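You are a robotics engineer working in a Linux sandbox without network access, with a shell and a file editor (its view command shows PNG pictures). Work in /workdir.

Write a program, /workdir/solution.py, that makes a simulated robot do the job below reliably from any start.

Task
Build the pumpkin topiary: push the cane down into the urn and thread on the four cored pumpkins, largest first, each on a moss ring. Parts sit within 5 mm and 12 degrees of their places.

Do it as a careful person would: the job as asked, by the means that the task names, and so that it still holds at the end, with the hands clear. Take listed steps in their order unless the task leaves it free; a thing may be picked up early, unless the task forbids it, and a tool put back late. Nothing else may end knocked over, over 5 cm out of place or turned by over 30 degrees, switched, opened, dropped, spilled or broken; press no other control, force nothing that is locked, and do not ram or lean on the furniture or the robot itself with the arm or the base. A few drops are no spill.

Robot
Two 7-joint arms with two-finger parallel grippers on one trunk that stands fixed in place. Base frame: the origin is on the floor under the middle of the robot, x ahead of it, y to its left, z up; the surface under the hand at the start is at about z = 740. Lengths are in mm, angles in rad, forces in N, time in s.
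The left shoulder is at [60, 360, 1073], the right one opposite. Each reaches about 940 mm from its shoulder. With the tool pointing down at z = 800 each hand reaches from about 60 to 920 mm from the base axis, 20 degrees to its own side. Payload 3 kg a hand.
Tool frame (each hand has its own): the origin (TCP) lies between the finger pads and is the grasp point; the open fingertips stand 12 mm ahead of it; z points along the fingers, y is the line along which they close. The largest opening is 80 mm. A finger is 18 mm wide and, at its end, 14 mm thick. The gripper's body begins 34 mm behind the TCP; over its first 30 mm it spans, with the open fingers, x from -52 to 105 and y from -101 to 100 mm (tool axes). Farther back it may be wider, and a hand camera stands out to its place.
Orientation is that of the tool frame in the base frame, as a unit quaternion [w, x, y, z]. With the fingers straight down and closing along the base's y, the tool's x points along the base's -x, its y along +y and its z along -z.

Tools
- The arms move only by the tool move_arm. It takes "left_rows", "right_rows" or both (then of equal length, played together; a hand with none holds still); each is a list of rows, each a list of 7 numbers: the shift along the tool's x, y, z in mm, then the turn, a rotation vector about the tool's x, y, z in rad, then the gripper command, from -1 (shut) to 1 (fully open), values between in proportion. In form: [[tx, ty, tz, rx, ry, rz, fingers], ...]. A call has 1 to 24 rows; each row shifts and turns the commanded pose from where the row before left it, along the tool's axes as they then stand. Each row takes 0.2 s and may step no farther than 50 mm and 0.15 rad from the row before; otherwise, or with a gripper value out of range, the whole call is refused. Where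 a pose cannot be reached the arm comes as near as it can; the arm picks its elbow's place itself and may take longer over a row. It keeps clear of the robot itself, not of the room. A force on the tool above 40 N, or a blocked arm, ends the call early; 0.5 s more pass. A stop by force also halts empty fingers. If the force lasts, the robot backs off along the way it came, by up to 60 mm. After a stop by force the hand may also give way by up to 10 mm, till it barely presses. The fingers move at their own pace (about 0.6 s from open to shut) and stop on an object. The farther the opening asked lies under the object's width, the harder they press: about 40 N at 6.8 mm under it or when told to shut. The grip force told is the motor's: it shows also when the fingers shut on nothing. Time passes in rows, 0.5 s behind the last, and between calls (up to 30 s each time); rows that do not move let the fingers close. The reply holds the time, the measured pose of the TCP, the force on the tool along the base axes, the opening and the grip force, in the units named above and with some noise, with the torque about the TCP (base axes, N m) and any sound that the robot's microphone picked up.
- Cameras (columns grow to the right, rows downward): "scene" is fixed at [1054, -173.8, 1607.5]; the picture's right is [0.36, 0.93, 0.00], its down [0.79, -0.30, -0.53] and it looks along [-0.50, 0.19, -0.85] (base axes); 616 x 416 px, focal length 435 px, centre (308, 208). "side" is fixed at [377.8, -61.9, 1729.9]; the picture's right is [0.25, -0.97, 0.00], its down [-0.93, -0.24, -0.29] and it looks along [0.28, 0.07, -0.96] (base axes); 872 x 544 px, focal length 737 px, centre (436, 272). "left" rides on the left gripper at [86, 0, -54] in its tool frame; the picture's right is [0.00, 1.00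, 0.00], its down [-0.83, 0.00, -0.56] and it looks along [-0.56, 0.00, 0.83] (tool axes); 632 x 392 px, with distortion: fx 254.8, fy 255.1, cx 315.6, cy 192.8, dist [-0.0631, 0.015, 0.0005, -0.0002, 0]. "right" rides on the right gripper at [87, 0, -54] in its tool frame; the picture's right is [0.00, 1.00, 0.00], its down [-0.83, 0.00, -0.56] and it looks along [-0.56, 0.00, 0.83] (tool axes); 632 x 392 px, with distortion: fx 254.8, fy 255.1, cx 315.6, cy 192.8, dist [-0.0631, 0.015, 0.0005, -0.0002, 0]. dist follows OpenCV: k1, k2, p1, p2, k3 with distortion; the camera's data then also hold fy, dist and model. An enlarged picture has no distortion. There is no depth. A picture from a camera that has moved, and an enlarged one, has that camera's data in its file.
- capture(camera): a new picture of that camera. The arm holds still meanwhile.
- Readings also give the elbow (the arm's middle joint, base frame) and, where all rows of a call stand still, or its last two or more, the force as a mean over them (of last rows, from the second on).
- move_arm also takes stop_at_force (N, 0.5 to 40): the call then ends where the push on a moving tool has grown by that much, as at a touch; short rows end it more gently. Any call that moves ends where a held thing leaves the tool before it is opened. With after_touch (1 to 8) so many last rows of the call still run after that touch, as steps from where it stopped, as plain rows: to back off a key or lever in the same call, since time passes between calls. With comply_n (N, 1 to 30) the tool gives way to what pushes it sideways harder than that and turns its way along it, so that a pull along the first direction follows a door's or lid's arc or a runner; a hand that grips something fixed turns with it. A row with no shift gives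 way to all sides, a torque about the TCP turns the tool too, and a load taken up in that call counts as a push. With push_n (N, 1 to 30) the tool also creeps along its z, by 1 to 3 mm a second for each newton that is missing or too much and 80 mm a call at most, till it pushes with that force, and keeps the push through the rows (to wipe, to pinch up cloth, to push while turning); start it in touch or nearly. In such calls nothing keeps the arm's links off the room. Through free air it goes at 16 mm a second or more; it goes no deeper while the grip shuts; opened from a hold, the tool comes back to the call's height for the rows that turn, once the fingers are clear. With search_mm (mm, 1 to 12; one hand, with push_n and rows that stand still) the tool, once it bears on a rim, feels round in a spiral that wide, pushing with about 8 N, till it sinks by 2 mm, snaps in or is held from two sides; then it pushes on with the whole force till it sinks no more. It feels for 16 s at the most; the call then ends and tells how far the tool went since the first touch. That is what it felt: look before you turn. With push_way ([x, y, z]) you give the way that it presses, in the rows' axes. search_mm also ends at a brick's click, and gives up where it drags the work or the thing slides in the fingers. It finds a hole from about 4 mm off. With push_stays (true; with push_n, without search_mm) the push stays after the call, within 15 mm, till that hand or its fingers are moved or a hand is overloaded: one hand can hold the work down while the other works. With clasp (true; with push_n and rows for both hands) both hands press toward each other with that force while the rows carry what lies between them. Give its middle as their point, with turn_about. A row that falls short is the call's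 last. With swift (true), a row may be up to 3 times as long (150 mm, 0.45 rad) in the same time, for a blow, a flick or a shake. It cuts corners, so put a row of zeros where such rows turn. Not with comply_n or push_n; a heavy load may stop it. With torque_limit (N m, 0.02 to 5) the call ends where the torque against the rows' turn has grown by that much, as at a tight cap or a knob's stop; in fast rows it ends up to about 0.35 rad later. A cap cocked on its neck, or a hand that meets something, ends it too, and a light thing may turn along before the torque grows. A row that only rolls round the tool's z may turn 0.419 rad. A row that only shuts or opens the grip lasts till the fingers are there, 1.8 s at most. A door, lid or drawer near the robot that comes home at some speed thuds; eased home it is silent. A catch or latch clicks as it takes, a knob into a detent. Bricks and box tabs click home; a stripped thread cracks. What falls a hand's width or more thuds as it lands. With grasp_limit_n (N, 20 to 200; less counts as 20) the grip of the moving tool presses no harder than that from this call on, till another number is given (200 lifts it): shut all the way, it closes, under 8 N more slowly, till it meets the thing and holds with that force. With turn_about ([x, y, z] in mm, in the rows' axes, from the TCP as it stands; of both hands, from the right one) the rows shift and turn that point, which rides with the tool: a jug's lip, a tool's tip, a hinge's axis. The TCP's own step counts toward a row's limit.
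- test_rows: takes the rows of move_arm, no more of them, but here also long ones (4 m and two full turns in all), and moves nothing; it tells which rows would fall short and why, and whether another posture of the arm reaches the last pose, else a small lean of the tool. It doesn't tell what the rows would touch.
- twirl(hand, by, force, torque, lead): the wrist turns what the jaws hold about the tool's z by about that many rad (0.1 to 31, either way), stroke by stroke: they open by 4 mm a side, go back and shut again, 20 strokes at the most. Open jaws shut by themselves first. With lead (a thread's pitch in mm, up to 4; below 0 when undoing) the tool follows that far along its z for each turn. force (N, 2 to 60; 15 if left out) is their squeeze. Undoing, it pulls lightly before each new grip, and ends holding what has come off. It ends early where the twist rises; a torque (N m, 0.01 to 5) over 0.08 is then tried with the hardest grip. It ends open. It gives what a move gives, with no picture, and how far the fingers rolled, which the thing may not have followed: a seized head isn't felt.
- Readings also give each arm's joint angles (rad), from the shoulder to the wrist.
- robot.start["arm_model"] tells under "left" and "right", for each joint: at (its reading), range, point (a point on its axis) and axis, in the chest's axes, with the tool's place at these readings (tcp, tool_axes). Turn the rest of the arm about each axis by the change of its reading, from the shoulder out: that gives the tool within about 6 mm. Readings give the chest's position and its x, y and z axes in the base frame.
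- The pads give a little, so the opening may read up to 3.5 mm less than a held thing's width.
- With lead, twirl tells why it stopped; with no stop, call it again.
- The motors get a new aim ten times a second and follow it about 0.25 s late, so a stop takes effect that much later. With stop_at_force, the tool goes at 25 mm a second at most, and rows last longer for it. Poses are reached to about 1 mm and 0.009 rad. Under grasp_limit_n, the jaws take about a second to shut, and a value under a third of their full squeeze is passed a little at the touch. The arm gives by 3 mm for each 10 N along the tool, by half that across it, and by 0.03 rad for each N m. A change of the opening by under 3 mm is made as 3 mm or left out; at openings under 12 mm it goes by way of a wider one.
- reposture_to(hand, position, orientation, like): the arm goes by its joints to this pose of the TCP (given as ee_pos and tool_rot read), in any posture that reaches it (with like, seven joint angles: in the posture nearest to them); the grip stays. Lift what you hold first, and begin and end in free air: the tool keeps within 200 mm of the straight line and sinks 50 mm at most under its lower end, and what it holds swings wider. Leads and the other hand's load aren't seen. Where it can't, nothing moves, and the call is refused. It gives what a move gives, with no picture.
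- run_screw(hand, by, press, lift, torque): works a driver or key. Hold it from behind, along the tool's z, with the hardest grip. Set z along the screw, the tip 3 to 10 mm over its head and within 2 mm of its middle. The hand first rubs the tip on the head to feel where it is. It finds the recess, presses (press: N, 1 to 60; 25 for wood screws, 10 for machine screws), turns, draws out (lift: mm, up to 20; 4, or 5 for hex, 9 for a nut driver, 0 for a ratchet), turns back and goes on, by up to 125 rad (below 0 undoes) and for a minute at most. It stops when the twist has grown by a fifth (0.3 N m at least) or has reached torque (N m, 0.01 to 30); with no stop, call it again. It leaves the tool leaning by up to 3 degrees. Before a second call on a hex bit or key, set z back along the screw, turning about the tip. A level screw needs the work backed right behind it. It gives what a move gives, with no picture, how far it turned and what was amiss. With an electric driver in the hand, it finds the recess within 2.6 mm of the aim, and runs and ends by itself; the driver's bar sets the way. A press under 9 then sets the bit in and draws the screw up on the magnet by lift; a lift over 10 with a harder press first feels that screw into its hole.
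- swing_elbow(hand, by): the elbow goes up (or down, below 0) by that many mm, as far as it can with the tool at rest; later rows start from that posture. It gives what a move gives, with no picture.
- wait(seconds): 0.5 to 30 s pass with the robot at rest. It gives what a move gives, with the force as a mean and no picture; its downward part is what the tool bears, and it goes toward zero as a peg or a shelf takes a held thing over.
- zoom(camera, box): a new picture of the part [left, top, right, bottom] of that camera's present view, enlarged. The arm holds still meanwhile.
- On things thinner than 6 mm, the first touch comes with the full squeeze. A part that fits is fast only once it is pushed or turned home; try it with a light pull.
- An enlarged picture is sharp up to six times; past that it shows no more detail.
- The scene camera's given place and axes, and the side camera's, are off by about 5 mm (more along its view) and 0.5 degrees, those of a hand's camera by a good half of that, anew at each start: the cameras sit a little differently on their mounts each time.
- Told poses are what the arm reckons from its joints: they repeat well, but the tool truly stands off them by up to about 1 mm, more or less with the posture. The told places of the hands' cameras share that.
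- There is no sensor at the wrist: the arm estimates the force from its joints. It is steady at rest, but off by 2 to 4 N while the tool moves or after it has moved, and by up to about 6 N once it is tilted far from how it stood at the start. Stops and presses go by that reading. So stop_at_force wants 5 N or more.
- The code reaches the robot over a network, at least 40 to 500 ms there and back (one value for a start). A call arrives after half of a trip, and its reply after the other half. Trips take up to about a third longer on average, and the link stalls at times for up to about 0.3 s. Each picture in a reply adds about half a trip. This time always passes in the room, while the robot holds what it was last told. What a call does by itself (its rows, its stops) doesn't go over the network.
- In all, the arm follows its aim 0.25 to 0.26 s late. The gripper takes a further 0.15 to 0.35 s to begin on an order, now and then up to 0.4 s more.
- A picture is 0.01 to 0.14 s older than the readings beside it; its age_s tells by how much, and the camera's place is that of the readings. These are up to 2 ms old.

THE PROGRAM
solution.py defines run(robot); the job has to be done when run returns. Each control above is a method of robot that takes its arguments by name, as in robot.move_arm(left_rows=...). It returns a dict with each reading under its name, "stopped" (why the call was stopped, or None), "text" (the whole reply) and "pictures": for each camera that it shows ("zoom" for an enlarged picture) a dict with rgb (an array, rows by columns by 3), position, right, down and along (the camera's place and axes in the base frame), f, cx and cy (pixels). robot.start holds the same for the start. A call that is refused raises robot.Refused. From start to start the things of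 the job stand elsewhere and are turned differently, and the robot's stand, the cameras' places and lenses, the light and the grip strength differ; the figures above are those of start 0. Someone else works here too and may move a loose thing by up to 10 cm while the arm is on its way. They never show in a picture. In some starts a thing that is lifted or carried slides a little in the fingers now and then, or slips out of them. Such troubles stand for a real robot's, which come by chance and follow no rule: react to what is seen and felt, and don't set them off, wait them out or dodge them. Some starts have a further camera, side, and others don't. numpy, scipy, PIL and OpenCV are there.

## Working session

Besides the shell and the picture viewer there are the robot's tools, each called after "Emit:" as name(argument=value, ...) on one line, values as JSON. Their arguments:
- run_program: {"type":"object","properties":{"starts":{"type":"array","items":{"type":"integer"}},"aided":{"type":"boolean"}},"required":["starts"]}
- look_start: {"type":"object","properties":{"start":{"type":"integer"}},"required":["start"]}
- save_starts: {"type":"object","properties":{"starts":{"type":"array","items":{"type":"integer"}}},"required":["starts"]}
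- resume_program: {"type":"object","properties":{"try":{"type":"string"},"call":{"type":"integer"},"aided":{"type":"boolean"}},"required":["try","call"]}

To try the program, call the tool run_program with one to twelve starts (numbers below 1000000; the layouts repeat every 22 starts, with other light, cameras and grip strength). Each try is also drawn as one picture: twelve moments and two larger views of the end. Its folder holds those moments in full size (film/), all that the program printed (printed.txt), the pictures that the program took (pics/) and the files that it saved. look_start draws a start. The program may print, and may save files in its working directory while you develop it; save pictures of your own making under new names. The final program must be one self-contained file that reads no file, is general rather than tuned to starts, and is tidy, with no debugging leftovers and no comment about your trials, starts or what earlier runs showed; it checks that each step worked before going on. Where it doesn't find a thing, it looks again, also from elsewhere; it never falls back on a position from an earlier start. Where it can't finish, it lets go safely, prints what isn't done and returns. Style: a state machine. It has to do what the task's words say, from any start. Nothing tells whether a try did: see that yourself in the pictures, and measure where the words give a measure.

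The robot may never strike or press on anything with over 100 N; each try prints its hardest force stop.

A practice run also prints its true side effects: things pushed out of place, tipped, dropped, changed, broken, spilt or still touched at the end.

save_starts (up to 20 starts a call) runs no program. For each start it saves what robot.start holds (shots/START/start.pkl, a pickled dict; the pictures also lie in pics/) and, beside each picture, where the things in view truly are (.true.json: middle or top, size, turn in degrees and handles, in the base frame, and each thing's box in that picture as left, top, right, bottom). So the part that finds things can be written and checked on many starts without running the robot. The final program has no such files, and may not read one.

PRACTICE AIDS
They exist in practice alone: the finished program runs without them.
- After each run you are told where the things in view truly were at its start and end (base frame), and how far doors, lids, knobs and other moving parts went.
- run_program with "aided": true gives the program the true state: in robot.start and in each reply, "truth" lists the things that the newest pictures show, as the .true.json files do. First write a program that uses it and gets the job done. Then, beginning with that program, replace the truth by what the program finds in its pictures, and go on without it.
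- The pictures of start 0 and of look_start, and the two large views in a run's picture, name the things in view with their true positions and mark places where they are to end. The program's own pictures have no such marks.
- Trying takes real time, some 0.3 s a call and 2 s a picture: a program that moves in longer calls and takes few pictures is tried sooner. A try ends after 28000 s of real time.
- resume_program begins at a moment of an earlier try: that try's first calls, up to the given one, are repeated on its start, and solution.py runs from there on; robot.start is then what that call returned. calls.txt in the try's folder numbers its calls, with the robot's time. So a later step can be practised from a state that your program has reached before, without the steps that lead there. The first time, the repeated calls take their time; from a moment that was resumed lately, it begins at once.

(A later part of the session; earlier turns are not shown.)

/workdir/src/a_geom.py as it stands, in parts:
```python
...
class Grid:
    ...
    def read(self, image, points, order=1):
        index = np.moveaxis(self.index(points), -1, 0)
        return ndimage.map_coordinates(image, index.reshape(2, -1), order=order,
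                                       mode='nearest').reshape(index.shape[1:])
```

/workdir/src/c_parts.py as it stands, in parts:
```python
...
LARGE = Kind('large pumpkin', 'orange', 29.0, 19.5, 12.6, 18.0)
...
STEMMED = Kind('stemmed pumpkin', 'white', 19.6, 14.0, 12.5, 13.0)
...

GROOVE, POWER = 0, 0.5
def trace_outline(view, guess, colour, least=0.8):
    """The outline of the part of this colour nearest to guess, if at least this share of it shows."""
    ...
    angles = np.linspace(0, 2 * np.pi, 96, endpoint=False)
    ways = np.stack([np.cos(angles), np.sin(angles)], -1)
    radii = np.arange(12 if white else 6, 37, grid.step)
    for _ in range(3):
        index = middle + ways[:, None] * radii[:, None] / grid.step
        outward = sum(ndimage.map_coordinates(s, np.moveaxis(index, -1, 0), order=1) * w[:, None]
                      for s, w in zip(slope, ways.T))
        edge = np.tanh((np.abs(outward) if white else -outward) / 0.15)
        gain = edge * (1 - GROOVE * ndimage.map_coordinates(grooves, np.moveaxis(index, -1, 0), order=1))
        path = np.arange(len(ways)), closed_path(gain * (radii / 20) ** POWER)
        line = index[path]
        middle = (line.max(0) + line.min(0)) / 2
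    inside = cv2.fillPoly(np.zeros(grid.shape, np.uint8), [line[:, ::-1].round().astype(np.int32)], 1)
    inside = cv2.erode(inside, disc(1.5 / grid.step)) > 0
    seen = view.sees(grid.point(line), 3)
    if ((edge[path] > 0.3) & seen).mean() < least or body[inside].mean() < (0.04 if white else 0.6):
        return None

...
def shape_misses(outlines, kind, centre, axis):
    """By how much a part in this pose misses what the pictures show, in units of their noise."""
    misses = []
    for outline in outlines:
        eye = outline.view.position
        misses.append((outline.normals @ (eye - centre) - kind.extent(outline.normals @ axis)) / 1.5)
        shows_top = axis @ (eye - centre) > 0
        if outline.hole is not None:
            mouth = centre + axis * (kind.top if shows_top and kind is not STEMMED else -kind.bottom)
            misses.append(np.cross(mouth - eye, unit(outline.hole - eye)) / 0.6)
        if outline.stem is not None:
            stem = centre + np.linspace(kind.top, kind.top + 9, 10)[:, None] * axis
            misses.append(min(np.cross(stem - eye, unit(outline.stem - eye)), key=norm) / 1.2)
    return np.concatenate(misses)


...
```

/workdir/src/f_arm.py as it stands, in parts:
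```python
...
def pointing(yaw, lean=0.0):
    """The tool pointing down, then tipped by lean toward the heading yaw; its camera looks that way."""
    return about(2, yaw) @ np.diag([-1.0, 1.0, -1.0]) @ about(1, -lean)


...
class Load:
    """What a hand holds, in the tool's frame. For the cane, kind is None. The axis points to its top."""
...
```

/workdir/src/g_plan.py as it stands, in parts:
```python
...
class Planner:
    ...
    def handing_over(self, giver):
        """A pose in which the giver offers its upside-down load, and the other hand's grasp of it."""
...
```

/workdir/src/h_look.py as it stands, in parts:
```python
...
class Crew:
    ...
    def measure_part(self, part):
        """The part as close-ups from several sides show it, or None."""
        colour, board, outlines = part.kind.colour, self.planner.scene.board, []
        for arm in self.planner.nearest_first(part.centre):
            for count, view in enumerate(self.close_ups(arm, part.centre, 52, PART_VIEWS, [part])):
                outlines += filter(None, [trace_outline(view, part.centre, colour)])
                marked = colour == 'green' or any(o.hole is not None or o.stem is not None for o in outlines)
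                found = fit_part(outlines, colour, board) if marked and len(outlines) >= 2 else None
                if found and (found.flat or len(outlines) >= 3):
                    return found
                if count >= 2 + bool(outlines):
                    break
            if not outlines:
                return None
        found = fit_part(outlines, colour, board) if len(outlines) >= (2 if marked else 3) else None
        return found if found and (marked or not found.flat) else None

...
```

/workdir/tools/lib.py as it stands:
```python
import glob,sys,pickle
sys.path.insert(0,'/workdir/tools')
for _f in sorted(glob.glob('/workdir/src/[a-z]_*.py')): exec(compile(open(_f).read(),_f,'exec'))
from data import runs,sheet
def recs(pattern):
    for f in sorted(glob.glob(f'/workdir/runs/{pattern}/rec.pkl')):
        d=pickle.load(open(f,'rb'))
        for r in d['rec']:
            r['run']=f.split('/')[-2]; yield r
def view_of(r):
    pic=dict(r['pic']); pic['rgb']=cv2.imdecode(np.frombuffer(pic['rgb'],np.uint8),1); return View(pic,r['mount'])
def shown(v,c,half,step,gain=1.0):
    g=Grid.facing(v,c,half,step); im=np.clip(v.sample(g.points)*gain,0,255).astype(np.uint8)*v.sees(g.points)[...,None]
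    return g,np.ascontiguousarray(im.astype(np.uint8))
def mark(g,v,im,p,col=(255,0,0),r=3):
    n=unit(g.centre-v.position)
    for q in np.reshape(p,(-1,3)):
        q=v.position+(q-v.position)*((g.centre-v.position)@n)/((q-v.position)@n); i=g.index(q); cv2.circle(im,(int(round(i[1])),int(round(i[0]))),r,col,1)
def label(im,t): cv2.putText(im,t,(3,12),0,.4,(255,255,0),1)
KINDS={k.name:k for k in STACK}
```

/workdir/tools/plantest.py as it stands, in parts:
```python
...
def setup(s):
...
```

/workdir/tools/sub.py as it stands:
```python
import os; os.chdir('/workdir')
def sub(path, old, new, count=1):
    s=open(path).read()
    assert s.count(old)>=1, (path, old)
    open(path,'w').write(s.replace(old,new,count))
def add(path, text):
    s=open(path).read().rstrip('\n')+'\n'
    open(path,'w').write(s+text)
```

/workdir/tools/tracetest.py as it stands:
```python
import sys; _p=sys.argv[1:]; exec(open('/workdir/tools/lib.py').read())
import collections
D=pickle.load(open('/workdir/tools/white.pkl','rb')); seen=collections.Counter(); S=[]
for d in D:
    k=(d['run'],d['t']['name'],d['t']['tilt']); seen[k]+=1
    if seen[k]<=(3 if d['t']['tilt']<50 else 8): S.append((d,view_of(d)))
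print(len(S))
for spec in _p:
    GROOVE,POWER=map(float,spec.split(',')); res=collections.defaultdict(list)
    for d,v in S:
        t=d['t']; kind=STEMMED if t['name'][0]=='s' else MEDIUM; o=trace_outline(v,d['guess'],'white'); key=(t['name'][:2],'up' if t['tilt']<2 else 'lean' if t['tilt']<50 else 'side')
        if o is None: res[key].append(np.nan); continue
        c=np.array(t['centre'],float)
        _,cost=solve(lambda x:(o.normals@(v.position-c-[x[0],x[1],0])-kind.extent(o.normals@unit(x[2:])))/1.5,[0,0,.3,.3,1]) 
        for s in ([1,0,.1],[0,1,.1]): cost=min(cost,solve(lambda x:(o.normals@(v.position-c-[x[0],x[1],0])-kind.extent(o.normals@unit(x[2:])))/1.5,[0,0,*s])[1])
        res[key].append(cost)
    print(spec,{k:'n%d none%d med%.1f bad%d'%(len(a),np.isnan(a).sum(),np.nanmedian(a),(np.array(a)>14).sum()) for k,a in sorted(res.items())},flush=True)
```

```bash
cd /workdir; export OMP_NUM_THREADS=1; python3 tools/tracetest.py 0.2,0.5 0.25,0.4 > /tmp/a.txt & python3 tools/tracetest.py 0.25,0.5 0.35,0.3; wait; cat /tmp/a.txt; sed -i 's/GROOVE, POWER = 0, 0.5/GROOVE, POWER = 0.25, 0.5/' src/c_parts.py; python3 tools/whitetest.py
```

```text
190
0.25,0.5 {('me', 'lean'): 'n36 none0 med1.9 bad0', ('me', 'up'): 'n53 none0 med2.0 bad0', ('st', 'lean'): 'n6 none0 med1.1 bad0', ('st', 'side'): 'n34 none1 med3.4 bad3', ('st', 'up'): 'n61 none0 med2.3 bad1'}
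0.35,0.3 {('me', 'lean'): 'n36 none0 med1.9 bad0', ('me', 'up'): 'n53 none0 med2.0 bad0', ('st', 'lean'): 'n6 none0 med1.4 bad0', ('st', 'side'): 'n34 none0 med3.1 bad3', ('st', 'up'): 'n61 none0 med2.7 bad2'}
190
0.2,0.5 {('me', 'lean'): 'n36 none0 med1.8 bad0', ('me', 'up'): 'n53 none0 med2.0 bad0', ('st', 'lean'): 'n6 none0 med1.1 bad0', ('st', 'side'): 'n34 none1 med3.2 bad3', ('st', 'up'): 'n61 none0 med2.1 bad1'}
0.25,0.4 {('me', 'lean'): 'n36 none0 med1.9 bad0', ('me', 'up'): 'n53 none0 med1.9 bad0', ('st', 'lean'): 'n6 none0 med1.2 bad0', ('st', 'side'): 'n34 none0 med3.6 bad3', ('st', 'up'): 'n61 none0 med2.5 bad1'}
020_start5 3210 st 61 sss -> st 56 [-0.2  0.8  0.5] [(np.float64(19.2), 'st', False, 0.56), (np.float64(19.2), 'st', False, 0.56)] 
023_start20 630 st 138 hhh -> st 134 [ 0.5 -0.1  0. ] [(np.float64(39.7), 'st', False, -0.7), (np.float64(39.7), 'st', False, -0.7)] 
023_start20 655 st 120 shs -> st 120 [0.7 0.4 0. ] [(np.float64(40.7), 'st', False, -0.5), (np.float64(40.7), 'st', False, -0.5)] 
023_start20 683 st 142 hh -> st 139 [ 1.5 -0.2 -1.1] [(np.float64(17.8), 'st', False, -0.75), (np.float64(17.8), 'st', False, -0.75)] 
023_start20 704 st 126 h-h -> st 125 [-0.3 -0.6 -0.2] [(np.float64(29.9), 'st', False, -0.57), (np.float64(29.9), 'st', False, -0.57)] 
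023_start20 731 st 126 h-h -> st 126 [-0.1 -0.6 -0.8] [(np.float64(25.8), 'st', False, -0.59), (np.float64(25.8), 'st', False, -0.59)] 
023_start20 764 st 106 sshs -> st 102 [-0.3 -0.1  0.4] [(np.float64(85.2), 'st', False, -0.21), (np.float64(85.3), 'st', False, -0.21)] 
023_start20 815 st 106 ssh -> st 100 [-0.2 -0.   0.3] [(np.float64(61.2), 'st', False, -0.17), (np.float64(61.2), 'st', False, -0.17)] 
023_start20 867 st 106 ssh -> st 101 [-0.5 -0.6  0.8] [(np.float64(29.0), 'st', False, -0.19), (np.float64(29.0), 'st', False, -0.19)] 
023_start20 922 st 112 sss -> st 114 [-0.1 -0.6 -0.2] [(np.float64(30.0), 'st', False, -0.41), (np.float64(30.0), 'st', False, -0.41)] 
023_start20 939 st 112 s-s -> st 115 [-0.1 -1.  -0.6] [(np.float64(41.5), 'st', False, -0.43), (np.float64(41.5), 'st', False, -0.43)] 
Counter({('me', False, True, False): 116, 'fits': 112, ('st', False, False, True): 107, ('me', False, False, False): 18, ('st', True, False, True): 14, ('st', True, True, False): 13, ('st', True, False, False): 3})
```

```bash
cd /workdir; python3 - <<'E'
exec(open('/workdir/tools/sub.py').read())
c='src/c_parts.py'
sub(c,"GROOVE, POWER = 0.25, 0.5\n","")
sub(c,"(1 - GROOVE * ndimage","(1 - 0.3 * ndimage")
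sub(c,"gain * (radii / 20) ** POWER)","gain * np.sqrt(radii / 20))")
sub(c,"key=norm) / 1.2)","key=norm) / 1.5)")
sub('src/h_look.py',"outlines += filter(None, [trace_outline(view, part.centre, colour)])","outlines = [*outlines, *filter(None, [trace_outline(view, part.centre, colour)])][-4:]")
E
OMP_NUM_THREADS=1 python3 tools/whitetest.py | cut -c1-110; cat > /tmp/h.py <<'E'
import sys; sys.argv=['x']; __name__='d'
exec(open('/workdir/tools/plantest.py').read())
for l in (20,12,17,1,9):
  for kind in (STEMMED,LARGE):
    S,P,arms=setup(l); S.lying=None; S.standing=True; S.stacked=7 if kind is STEMMED else 1; s=''
    for arm in arms:
        for lean in (-45,-38,-30,-24,-15,0,12,24,33,40):
            arm.load=Load(kind,np.array([0,0,2.]),-pointing(0,lean)[2]); arm.readings[arm.side+'_grip_width']=2*kind.radius
            h=P.handing_over(arm); s+=' %d'%lean if h else ' .'
        arm.load=None; s+=' |'
    print(l,kind.name[:2],s)
E
python3 /tmp/h.py
```

```text
020_start5 3210 st 61 sss -> st 49 [-1.1  0.8  0.8] [(np.float64(43.4), 'st', False, 0.66), (np.float64(43.4),
023_start20 630 st 138 hhh -> st 136 [ 0.1 -0.4  0.5] [(np.float64(30.4), 'st', False, -0.72), (np.float64(30.
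023_start20 655 st 120 shs -> st 120 [0.7 0.4 0.1] [(np.float64(39.9), 'st', False, -0.5), (np.float64(39.9), 
023_start20 683 st 142 hh -> st 139 [ 1.6 -0.2 -1.1] [(np.float64(18.2), 'st', False, -0.75), (np.float64(18.2
023_start20 704 st 126 h-h -> st 125 [-0.2 -0.6 -0.2] [(np.float64(30.0), 'st', False, -0.57), (np.float64(30.
023_start20 731 st 126 h-h -> st 126 [-0.  -0.6 -0.8] [(np.float64(24.9), 'st', False, -0.59), (np.float64(24.
023_start20 764 st 106 sshs -> st 102 [-0.4 -0.1  0.5] [(np.float64(86.7), 'st', False, -0.2), (np.float64(86.
023_start20 815 st 106 ssh -> st 99 [-0.3 -0.1  0.4] [(np.float64(60.4), 'st', False, -0.16), (np.float64(60.4
023_start20 867 st 106 ssh -> st 101 [-0.5 -0.7  0.8] [(np.float64(28.9), 'st', False, -0.18), (np.float64(28.
023_start20 922 st 112 sss -> st 114 [-0.1 -0.7 -0.1] [(np.float64(29.8), 'st', False, -0.41), (np.float64(29.
023_start20 939 st 112 s-s -> st 115 [-0.1 -1.  -0.6] [(np.float64(42.4), 'st', False, -0.43), (np.float64(42.
Counter({('me', False, True, False): 116, 'fits': 112, ('st', False, False, True): 107, ('me', False, False, F
20 st  -45 -38 -30 -24 -15 0 12 24 33 40 | -45 -38 -30 -24 -15 0 12 24 33 40 |
20 la  . -38 -30 -24 -15 0 12 24 33 40 | . -38 -30 -24 -15 0 12 24 33 40 |
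12 st  -45 -38 -30 -24 -15 0 12 24 33 40 | -45 -38 -30 -24 -15 0 12 24 33 40 |
12 la  . -38 -30 -24 -15 0 12 24 33 40 | . -38 -30 -24 -15 0 12 24 33 40 |
17 st  -45 -38 -30 -24 -15 0 12 24 33 40 | -45 -38 -30 -24 -15 0 12 24 33 40 |
17 la  . -38 -30 -24 -15 0 12 24 33 40 | . -38 -30 -24 -15 0 12 24 33 40 |
1 st  -45 -38 -30 -24 -15 0 12 24 33 40 | -45 -38 -30 -24 -15 0 12 24 33 40 |
1 la  . -38 -30 -24 -15 0 12 24 33 40 | . -38 -30 -24 -15 0 12 24 33 40 |
9 st  -45 -38 -30 -24 -15 0 12 24 33 40 | -45 -38 -30 -24 -15 0 12 24 33 40 |
9 la  . -38 -30 -24 -15 0 12 24 33 40 | . -38 -30 -24 -15 0 12 24 33 40 |
```

```bash
cd /workdir && wc -l src/*.py && ls tools && ls | head -50
```

```text
   158 src/a_geom.py
    86 src/b_vision.py
   254 src/c_parts.py
   141 src/d_survey.py
    99 src/e_cane.py
   334 src/f_arm.py
   376 src/g_plan.py
   153 src/h_look.py
   507 src/i_job.py
  2108 total
aid.py
base.py
build.py
collect.py
data.py
deep.py
devhook.py
drops.py
exp_drag.py
exp_hand.py
exp_swing.py
fails.py
kin.py
lay.py
lib.py
marks.py
markshow.py
mont.py
mounts.pkl
plantest.py
scen.py
sim.py
simall.sh
slides.py
stemshow.py
sub.py
tile.py
tracetest.py
truth.py
white.pkl
whitetest.py
why.py
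why2.py
zones.py
zones2.py
pics
runs
shots
solution.py
src
start0
tools
view
```

```bash
cd /workdir && cat src/g_plan.py
```

```text
# ---------------------------------------------------------------------------------------------
# What stands where, and ways round it
# ---------------------------------------------------------------------------------------------

THREADING_LEAN = -45  # the camera then looks down the bore, and the cane passes the hand's body


class Scene:
    """What is known of the things on the table, and the room they take."""

    def __init__(self):
        self.grid = table_grid(BOARD_Z, 2.0)
        self.ground = np.full(self.grid.shape, URN_RIM_Z + 20)
        self.mapped = False       # ground holds the heights seen, not just a safe ceiling
        self.board = None
        self.hole = None          # the middle of the urn's hole
        self.lying = None         # the cane's ends while it lies loose
        self.standing = False     # the cane stands in the urn
        self.tip = None           # where its tip was then last seen
        self.stacked = 0          # how many parts are on the cane
        self.parts = []           # the loose parts
        self.berth = 12.0         # the room to leave round the cane and the stack

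    def set_ground(self, heights):
        """Takes these heights beside the board, and adds the board with the cane's two rests."""
        ahead, left = np.moveaxis(self.board.local(self.grid.points), -1, 0)
        self.ground = np.where(self.board.inset(self.grid.points) > -2, BOARD_Z, heights)
        self.ground[(np.abs(ahead - REST_AHEAD) < 19) & (np.abs(np.abs(left) - REST_LEFT) < 9)] = REST_Z + 2
        self.mapped = True

    def seat(self, index):
        """This part of the stack, at its place."""
        return Part(STACK[index], at_height(self.hole, SEAT_Z[index]), UP)

    def posts(self, skip=()):
        """The things as upright cylinders [x, y, radius, top, room to leave round it]."""
        posts = [[*part.centre[:2], part.kind.radius + 1, part.top, 2] for part in self.parts if part not in skip]
        if self.hole is not None:
            posts.append([*self.hole[:2], URN_RADIUS, URN_RIM_Z, 3])
        if self.lying is not None and 'cane' not in skip:
            posts += [[x, y, 8, z + CANE_RADIUS, 2] for x, y, z in np.linspace(*self.lying, 16)]
        if self.standing and 'stack' not in skip:
            posts.append([*self.hole[:2], 2 * CANE_RADIUS, CANE_TOP_Z, self.berth])
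            posts += [[*self.hole[:2], part.kind.radius, part.top, self.berth]
                      for part in map(self.seat, range(min(self.stacked + 1, len(STACK))))]
        return np.array(posts).reshape(-1, 5)

    def room(self, balls, skip=()):
        """The room to spare round these balls; below zero they come too near something."""
        centres, radii = balls[:, :3], balls[:, 3]
        room = (centres[:, 2] - radii - self.grid.read(self.ground, centres, 0)).min() - 1.5
        posts = self.posts(skip)
        if len(posts):
            aside = spatial.distance.cdist(centres[:, :2], posts[:, :2]) - posts[:, 2]
            above = centres[:, 2:] - posts[:, 3]
            gap = np.hypot(np.maximum(aside, 0), np.maximum(above, 0)) + np.minimum(np.maximum(aside, above), 0)
            room = min(room, (gap - radii[:, None] - posts[:, 4]).min())
        if self.board is not None:
            left = centres[:, 1] - self.board.centre[1]
            bench = np.hypot(np.maximum(BENCH_LEFT - left, 0), np.maximum(self.board.centre[0] - 40 - centres[:, 0], 0))
            room = min(room, (left - WALL_LEFT - radii).min(), (bench - radii).min())
        return room


@dataclass
class Grasp:
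    arm: Arm
    pose: Pose
    opening: float
    load: Load

    @property
    def approach(self):
        return self.pose.back(70)

    @property
    def width(self):
        return 2 * (CANE_RADIUS if self.load.kind is None else self.load.kind.radius)


@dataclass
class Drag:
    """The shut fingertips hook a part at this pose and draw it along by shift."""
    arm: Arm
    pose: Pose
    shift: np.ndarray

    @property
    def approach(self):
        return self.pose.moved(self.shift + 50 * UP)


class Planner:
    """Finds reachable poses and paths that keep the arms clear of the things and of each other."""

    def __init__(self, scene, arms):
        self.scene, self.arms = scene, arms
        self.dead_ends = []  # poses that did not work out; plans avoid their like
        self.reserved = []   # places near which nothing should be set down

    def supposing(self, **changes):
        """A planner for the scene with these changes."""
        planner = copy.copy(self)
        planner.scene = copy.copy(self.scene)
        vars(planner.scene).update(changes)
        return planner

    def other(self, arm):
        return self.arms[1 - self.arms.index(arm)]

    def nearest_first(self, point):
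        return sorted(self.arms, key=lambda arm: norm(point - arm.kinematics.shoulder))

    def room(self, arm, poses, balls, skip=()):
        """The least room to spare at these poses; far below zero if one is out of reach."""
        if any(pose.resembles(tried) for pose in poses for tried in self.dead_ends):
            return -np.inf
        room = np.inf
        for pose in poses:
            room = min(room, self.scene.room(placed(pose, balls), skip))
            if room < 0:
                return room
        for pose in poses:
            q = arm.kinematics.posture(pose)
            if q is None:
                return -np.inf
            room = min(room, self.scene.room(arm.kinematics.link_balls(q), skip))
        return room

    def in_sight(self, arm, pose, target, skip=()):
        """Whether no thing, finger or other arm hides the target from this arm's camera with the tool at this pose."""
        line = np.c_[target + np.linspace(0.15, 0.9, 16)[:, None] * (pose.at(CAMERA_AT) - target), np.full(16, 8.0)]
        hiding = np.vstack([self.other(arm).body(), placed(pose, finger_balls(arm.width))])
        return self.scene.room(line, skip) > 0 and gap(line, hiding) > 0

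    def arm_room(self, arm):
        """A function that gives the room round this arm at a pose and joint angles, with the other arm where it is."""
        balls, obstacle = arm.balls(), self.other(arm).body()

        def room(pose, q):
            body = np.vstack([placed(pose, balls), arm.kinematics.link_balls(q)])
            return min(self.scene.room(body), gap(body, obstacle) - 15)
        return room

    def can_reposture(self, arm, joints, goal):
        room = self.arm_room(arm)
        return all(room(arm.kinematics.forward(q)[0], q) > 25 for q in np.linspace(joints, goal, 6))

    def route(self, arm, goal, margin=12.0):
        """Poses that take the arm to the goal, over whatever is in the way; or None."""
        return self.leg(arm, arm.pose, arm.joints, goal, margin)[0]

    def way_out(self, arm, goal):
        """A route to a free pose from which, in its natural posture, the arm can get to the goal; or None."""
        vias = [Pose(np.array([x, y * arm.outward, 1100.0]), pointing(yaw))
                for x, y, yaw in itertools.product((560, 640, 480), (100, 220, 0), (0, 70, -70))]
        for via in [arm.pose.moved(50 * UP), arm.pose.back(80), *vias]:
            path, q = self.leg(arm, arm.pose, arm.joints, via)
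            natural = arm.kinematics.posture(via)
            if path and self.can_reposture(arm, q, natural) and self.leg(arm, via, natural, goal)[0]:
                return path
        return None

    def leg(self, arm, start, joints, goal, margin=4.0):
        """The poses of a direct or raised way from start to goal and the joint angles at its end; or two Nones."""
        kinematics, last = arm.kinematics, arm.kinematics.posture(goal)
        if last is None:
            return None, None
        room = self.arm_room(arm)
        ends = [(start, room(start, joints)), (goal, room(goal, last))]

        def raised(pose, z):
            inward = -level(arm.bearing(pose.p))
            options = (Pose(at_height(pose.p, z) + inward * pull, pose.R) for pull in range(0, 161, 20))
            return pose if z <= pose.p[2] else next((p for p in options if kinematics.posture(p) is not None), pose)

        def trace(path):
            q = joints
            for pose in path:
                q = kinematics.inverse(pose, q)
                wanted = min([margin] + [spare - 1 + 0.15 * norm(pose.p - end.p) for end, spare in ends])
                if not kinematics.allowed(q, 0.07) or room(pose, q) < wanted:
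                    return None
            return q

        step = 30.0 if arm.load else 40.0
        for z in (0, 900, 980, 1060, 1130) if ends[1][1] >= 0 else ():
            a, b = raised(start, z), raised(goal, z)
            count = int(max(norm(b.p - a.p) / step, np.abs(last - joints).max() / 0.11)) + 1
            across = [Pose(a.p + (b.p - a.p) * t, kinematics.forward(joints + (last - joints) * t)[0].R)
                      for t in np.arange(1, count) / count] + [b]
            up = [] if a is start else start.towards(a, step) + [a]
            down = [] if b is goal else [b] + b.towards(goal, step)
            q = trace(up + across + down)
            if q is not None:
                return up + across + down, q
        return None, None

    def best(self, options, enough=6):
        """Of (cost, maker) pairs, what the cheapest maker gives; less room counts as cost.

        A maker gives (room, thing). Only the cheapest few that have room are compared.
        """
        found = []
        for cost, make in sorted(options, key=lambda option: option[0]):
            room, thing = make()
            if room >= 0:
                found.append((cost + max(0.0, 6 - room) / 4, thing))
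                if len(found) == enough:
                    break
        return min(found, key=lambda pair: pair[0])[1] if found else None

    def fit_grasp(self, arm, R, point, width, axis, kind, skip):
        """The room beside the fingers in the deepest grasp with orientation R at this point, and that grasp."""
        low_edge = np.clip(-2 * R[2, 0], -1, 1)
        for margin in (10.0, 7.0, 5.0, 4.0, 2.4)[2 * (kind is RING):]:
            held = np.array([low_edge * max(0.0, 9 - margin), 0.0, 12 - margin])
            pose = Pose.bringing(held, point, R)
            for spread in (16, 9):
                balls = hand_balls(min(width + spread, FULL_OPENING))
                room = self.room(arm, [pose, pose.back(25), pose.back(70)], balls, skip)
                if room >= 0:
                    spare = min(self.scene.room(placed(pose.moved(6 * UP), balls), skip), spread / 2, 2 * margin - 4)
                    return max(spare, 0), Grasp(arm, pose, width + spread, Load(kind, held, axis @ R))
                if room == -np.inf:
                    return room, None
        return room, None

    def part_grasp(self, part, holds, skip=()):
        """The best grasp of a ring or pumpkin in one of these ways of holding it: (arm, lean, cost)."""
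        top = part.axis if part.axis[2] >= 0 else -part.axis
        options = []
        for arm, lean, cost in holds:
            for turn in range(-180, 180, 15):
                R = tilting(top) @ pointing(arm.bearing(part.centre) + turn, lean)
                slant = angle_between(R[:, 2], -UP)
                stretch = norm(part.centre - 207 * R[:, 2] - arm.kinematics.shoulder)
                if slant < 52:
                    options.append((cost + abs(turn) / 150 + slant / 40 + max(stretch, 600) / 200, functools.partial(
                        self.fit_grasp, arm, R, part.centre, 2 * part.kind.radius, part.axis, part.kind, [part, *skip])))
        return self.best(options)

    def moving_grasp(self, part, skip=()):
        """A grasp for carrying the part to another place."""
        leans = (0, 12, -15, 24, -30, 33, -45, 48, 54, -57)
        return self.part_grasp(part, [(arm, lean, abs(lean) / 30) for arm in self.arms for lean in leans], skip)

    def threading_grasp(self, part, skip=()):
        """A grasp from which the part can be threaded."""
        load = Load(part.kind, np.zeros(3), pointing(0, THREADING_LEAN)[2])
        return self.part_grasp(part, [(arm, THREADING_LEAN, 0) for arm in self.arms if self.threading(arm, load) is not None], skip)

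    def dragging(self, part, skip=()):
        """The roomiest way to drag a part out from behind the urn, or in from afar; or None."""
        scene, close, skip = self.scene, self.supposing(berth=3.0), [part, *skip]
        kind, balls, found = part.kind, hand_balls(0), []
        corners, balls = np.array(list(itertools.product((-9, 9), (-14, 14), [12.0]))), balls[balls[:, 2] < 0]
        turns = [pointing(yaw, lean) @ about(0, roll) for yaw in range(0, 360, 15)
                 for lean in (-48, -38, -28, -15, 0, 15, 28, 38) for roll in (-39, -32, -24, -12, 0, 12, 24, 32, 39)]
        for short, arm, aside in itertools.product((0, 13), self.nearest_first(part.centre), (90, 125, 160, 60)):
            way = level(aside * arm.outward)
            track = part.centre + np.array([[30.0], [55.0], [80.0]]) * way
            posts = scene.posts(skip)
            if (scene.board.inset(track[-1]) < min(10, scene.board.inset(part.centre) - 5)
                    or (spatial.distance.cdist(track[:, :2], posts[:, :2]) - posts[:, 2]).min() < kind.radius):
                continue
            hook = at_height(part.centre, part.top - 6) + way * (short - 0.55 * kind.radius * (kind is not RING))
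            for R in turns:
                drag = Drag(arm, Pose.bringing(corners[(corners @ R[2]).argmin()], hook, R), 75 * way)
                room = close.room(arm, [drag.pose, drag.pose.moved(25 * UP), drag.pose.moved(drag.shift)], balls, skip)
                if room >= 0 and self.room(arm, [drag.approach], balls) >= 0:
                    found.append((min(room, 12) - short, drag))
            if any(worth > 5 - short for worth, _ in found):
                break
        return max(found, key=lambda pair: pair[0])[1] if found else None

    def threading(self, arm, load):
        """The heading with which this arm can thread the load, or None."""
        top = at_height(self.scene.hole, CANE_TOP_Z)
        lowest = max(SEAT_Z[min(self.scene.stacked, len(STACK) - 1)], CANE_TOP_Z - load.headroom())
        for turn in (100, 130, 70, 160, 40, 0, -40) if load.lean < -20 else (0, 20, -20, 45, -45, 90):
            yaw = arm.bearing(top) + arm.outward * turn
            R = load.upright(yaw)
            poses = [Pose.bringing(load.centre, at_height(top, z), R) for z in (lowest, CANE_TOP_Z + 60)]
            if self.room(arm, poses + [Pose.bringing(TIP_VIEW, top, R)], hand_balls(FULL_OPENING), ['stack']) > 0:
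                return yaw
        return None

    def free_spots(self, kind, near):
        """Spots on the board for a part's middle, those that are free, near and easy to reach first."""
        scene, posts = self.scene, self.scene.posts()
        shoulder = self.nearest_first(scene.hole)[0].kinematics.shoulder
        spots = []
        for ahead in range(-95, 96, 19):
            for left in range(-210, 211, 21):
                spot = scene.board.place(ahead, left) + kind.half * UP
                free = min((np.linalg.norm(posts[:, :2] - spot[:2], axis=1) - posts[:, 2]).min(),
                           np.hypot(ahead - REST_AHEAD, abs(left) - REST_LEFT) - 20) - kind.radius
                cost = (norm(spot - near) / 300 + max(0, 35 - free) / 12 + max(0, norm((spot - shoulder)[:2]) - 720) / 25
                        + sum(max(0, 135 - norm((spot - place)[:2])) / 20 for place in [scene.hole, *self.reserved])
                        + max(0, 60 - scene.board.inset(spot)) / 30)
                if free > 10:
                    spots.append((cost, spot))
        return [spot for _, spot in sorted(spots, key=lambda pair: pair[0])]

    def setting_down(self, arm, load, near):
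        """The pose that sets the load down at a free spot, if possible one from which it can be threaded."""
        load = load.turned_over() if load.inverted else load
        balls, found = hand_balls(2 * load.kind.radius + 14), []
        for tilt in (0, 12, 24):
            lean = load.lean - np.sign(load.lean) * tilt
            lift = load.kind.extent(np.cos(np.radians(tilt))) - load.kind.half
            for spot in self.free_spots(load.kind, near)[:60]:
                poses = (Pose.bringing(load.centre, spot + lift * UP, pointing(arm.bearing(spot) + turn, lean))
                         for turn in (0, 45, -45, 90, -90, 135, -135, 180))
                pose = next((p for p in poses if self.room(arm, [p.moved(2 * UP), p.moved(60 * UP)], balls) >= 0), None)
                if pose is not None:
                    found.append(pose)
                    if self.threading_grasp(Part(load.kind, spot, UP, True)):
                        return pose
                    if len(found) == 20:
                        break
            if found:
                return found[0]
        return None

    def handing_over(self, giver):
        """A pose in which the giver offers its upside-down load, and the other hand's grasp of it."""
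        taker, load = self.other(giver), giver.load
        opening, held = min(2 * load.kind.radius + 24, FULL_OPENING), np.array([0.0, 0.0, 2.0])
        for z, back, roll, cross in itertools.product((910, 960, 1010, 1080), (80, 130), (45, -45, 0, 90, -90), (90, -90)):
            point = np.array([self.scene.board.centre[0] - back, 0.0, z])
            facing = pointing(90 * giver.outward, -90) @ about(2, roll)
            offer = Pose.bringing(load.centre, point, facing @ about(1, -load.turned_over().lean))
            take = Pose.bringing(held, point, facing @ about(0, 180) @ about(2, cross))
            giving, taking = hand_balls(opening), hand_balls(opening)
            if (self.room(giver, [offer, offer.back(70)], giving) > 10 and self.room(taker, [take, take.back(70)], taking) > 10
                    and gap(placed(offer, hand_balls(giver.width)), placed(take, taking)) > 3):
                return offer, Grasp(taker, take, opening, Load(load.kind, held, -UP))
        return None

    def cane_grasp(self, ends, skip=()):
        """The best grasp of the lying cane, at or above its middle, by an arm that can insert it."""
        options = []
        for rank, arm in enumerate(self.nearest_first(self.scene.hole)):
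            for top in (unit(ends[1] - ends[0]), unit(ends[0] - ends[1])):
                for roll, shift in itertools.product((0, 12, -12, 22, -22, 32, -32), (18, 0, 36, 54, 72, 90)):
                    down = rotation(top * np.radians(roll)) @ unit(top[2] * top - UP)

                    def make(arm=arm, top=top, shift=shift, R=np.c_[top, np.cross(down, top), down]):
                        room, grasp = self.fit_grasp(arm, R, ends.mean(0) + shift * top, 2 * CANE_RADIUS, top, None, ['cane', *skip])
                        if grasp is None:
                            return room, None
                        grasp.load.centre[0] -= shift
                        return room if self.inserting(arm, grasp.load) is not None else -np.inf, grasp
                    options.append((2 * rank + abs(roll) / 25 + abs(shift - 18) / 30, make))
        return self.best(options)

    def inserting(self, arm, load):
        """The heading with which this arm can hold the cane upright over the urn and in it, or None."""
        for inward in (70, 55, 85, 40, 100):
            yaw = 180 - arm.outward * inward
            poses = [Pose.bringing(load.foot, at_height(self.scene.hole, z), load.upright(yaw))
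                     for z in (CANE_TOP_Z - CANE_LENGTH, URN_RIM_Z + 30)]
            if self.room(arm, poses + [poses[0].back(60)], hand_balls(40), ['cane']) > 0:
                return yaw
        return None

    def in_the_way(self):
        """A part that must be turned over, or moved away from the urn, before the cane stands; or None."""
        for part in self.scene.parts:
            turn = max(index for index, kind in enumerate(STACK) if kind is part.kind)
            later = self.supposing(lying=None, standing=True, stacked=turn)
            if (part.axis[2] < 0 or not later.moving_grasp(part)) and self.moving_grasp(part):
                return part
        return None
```

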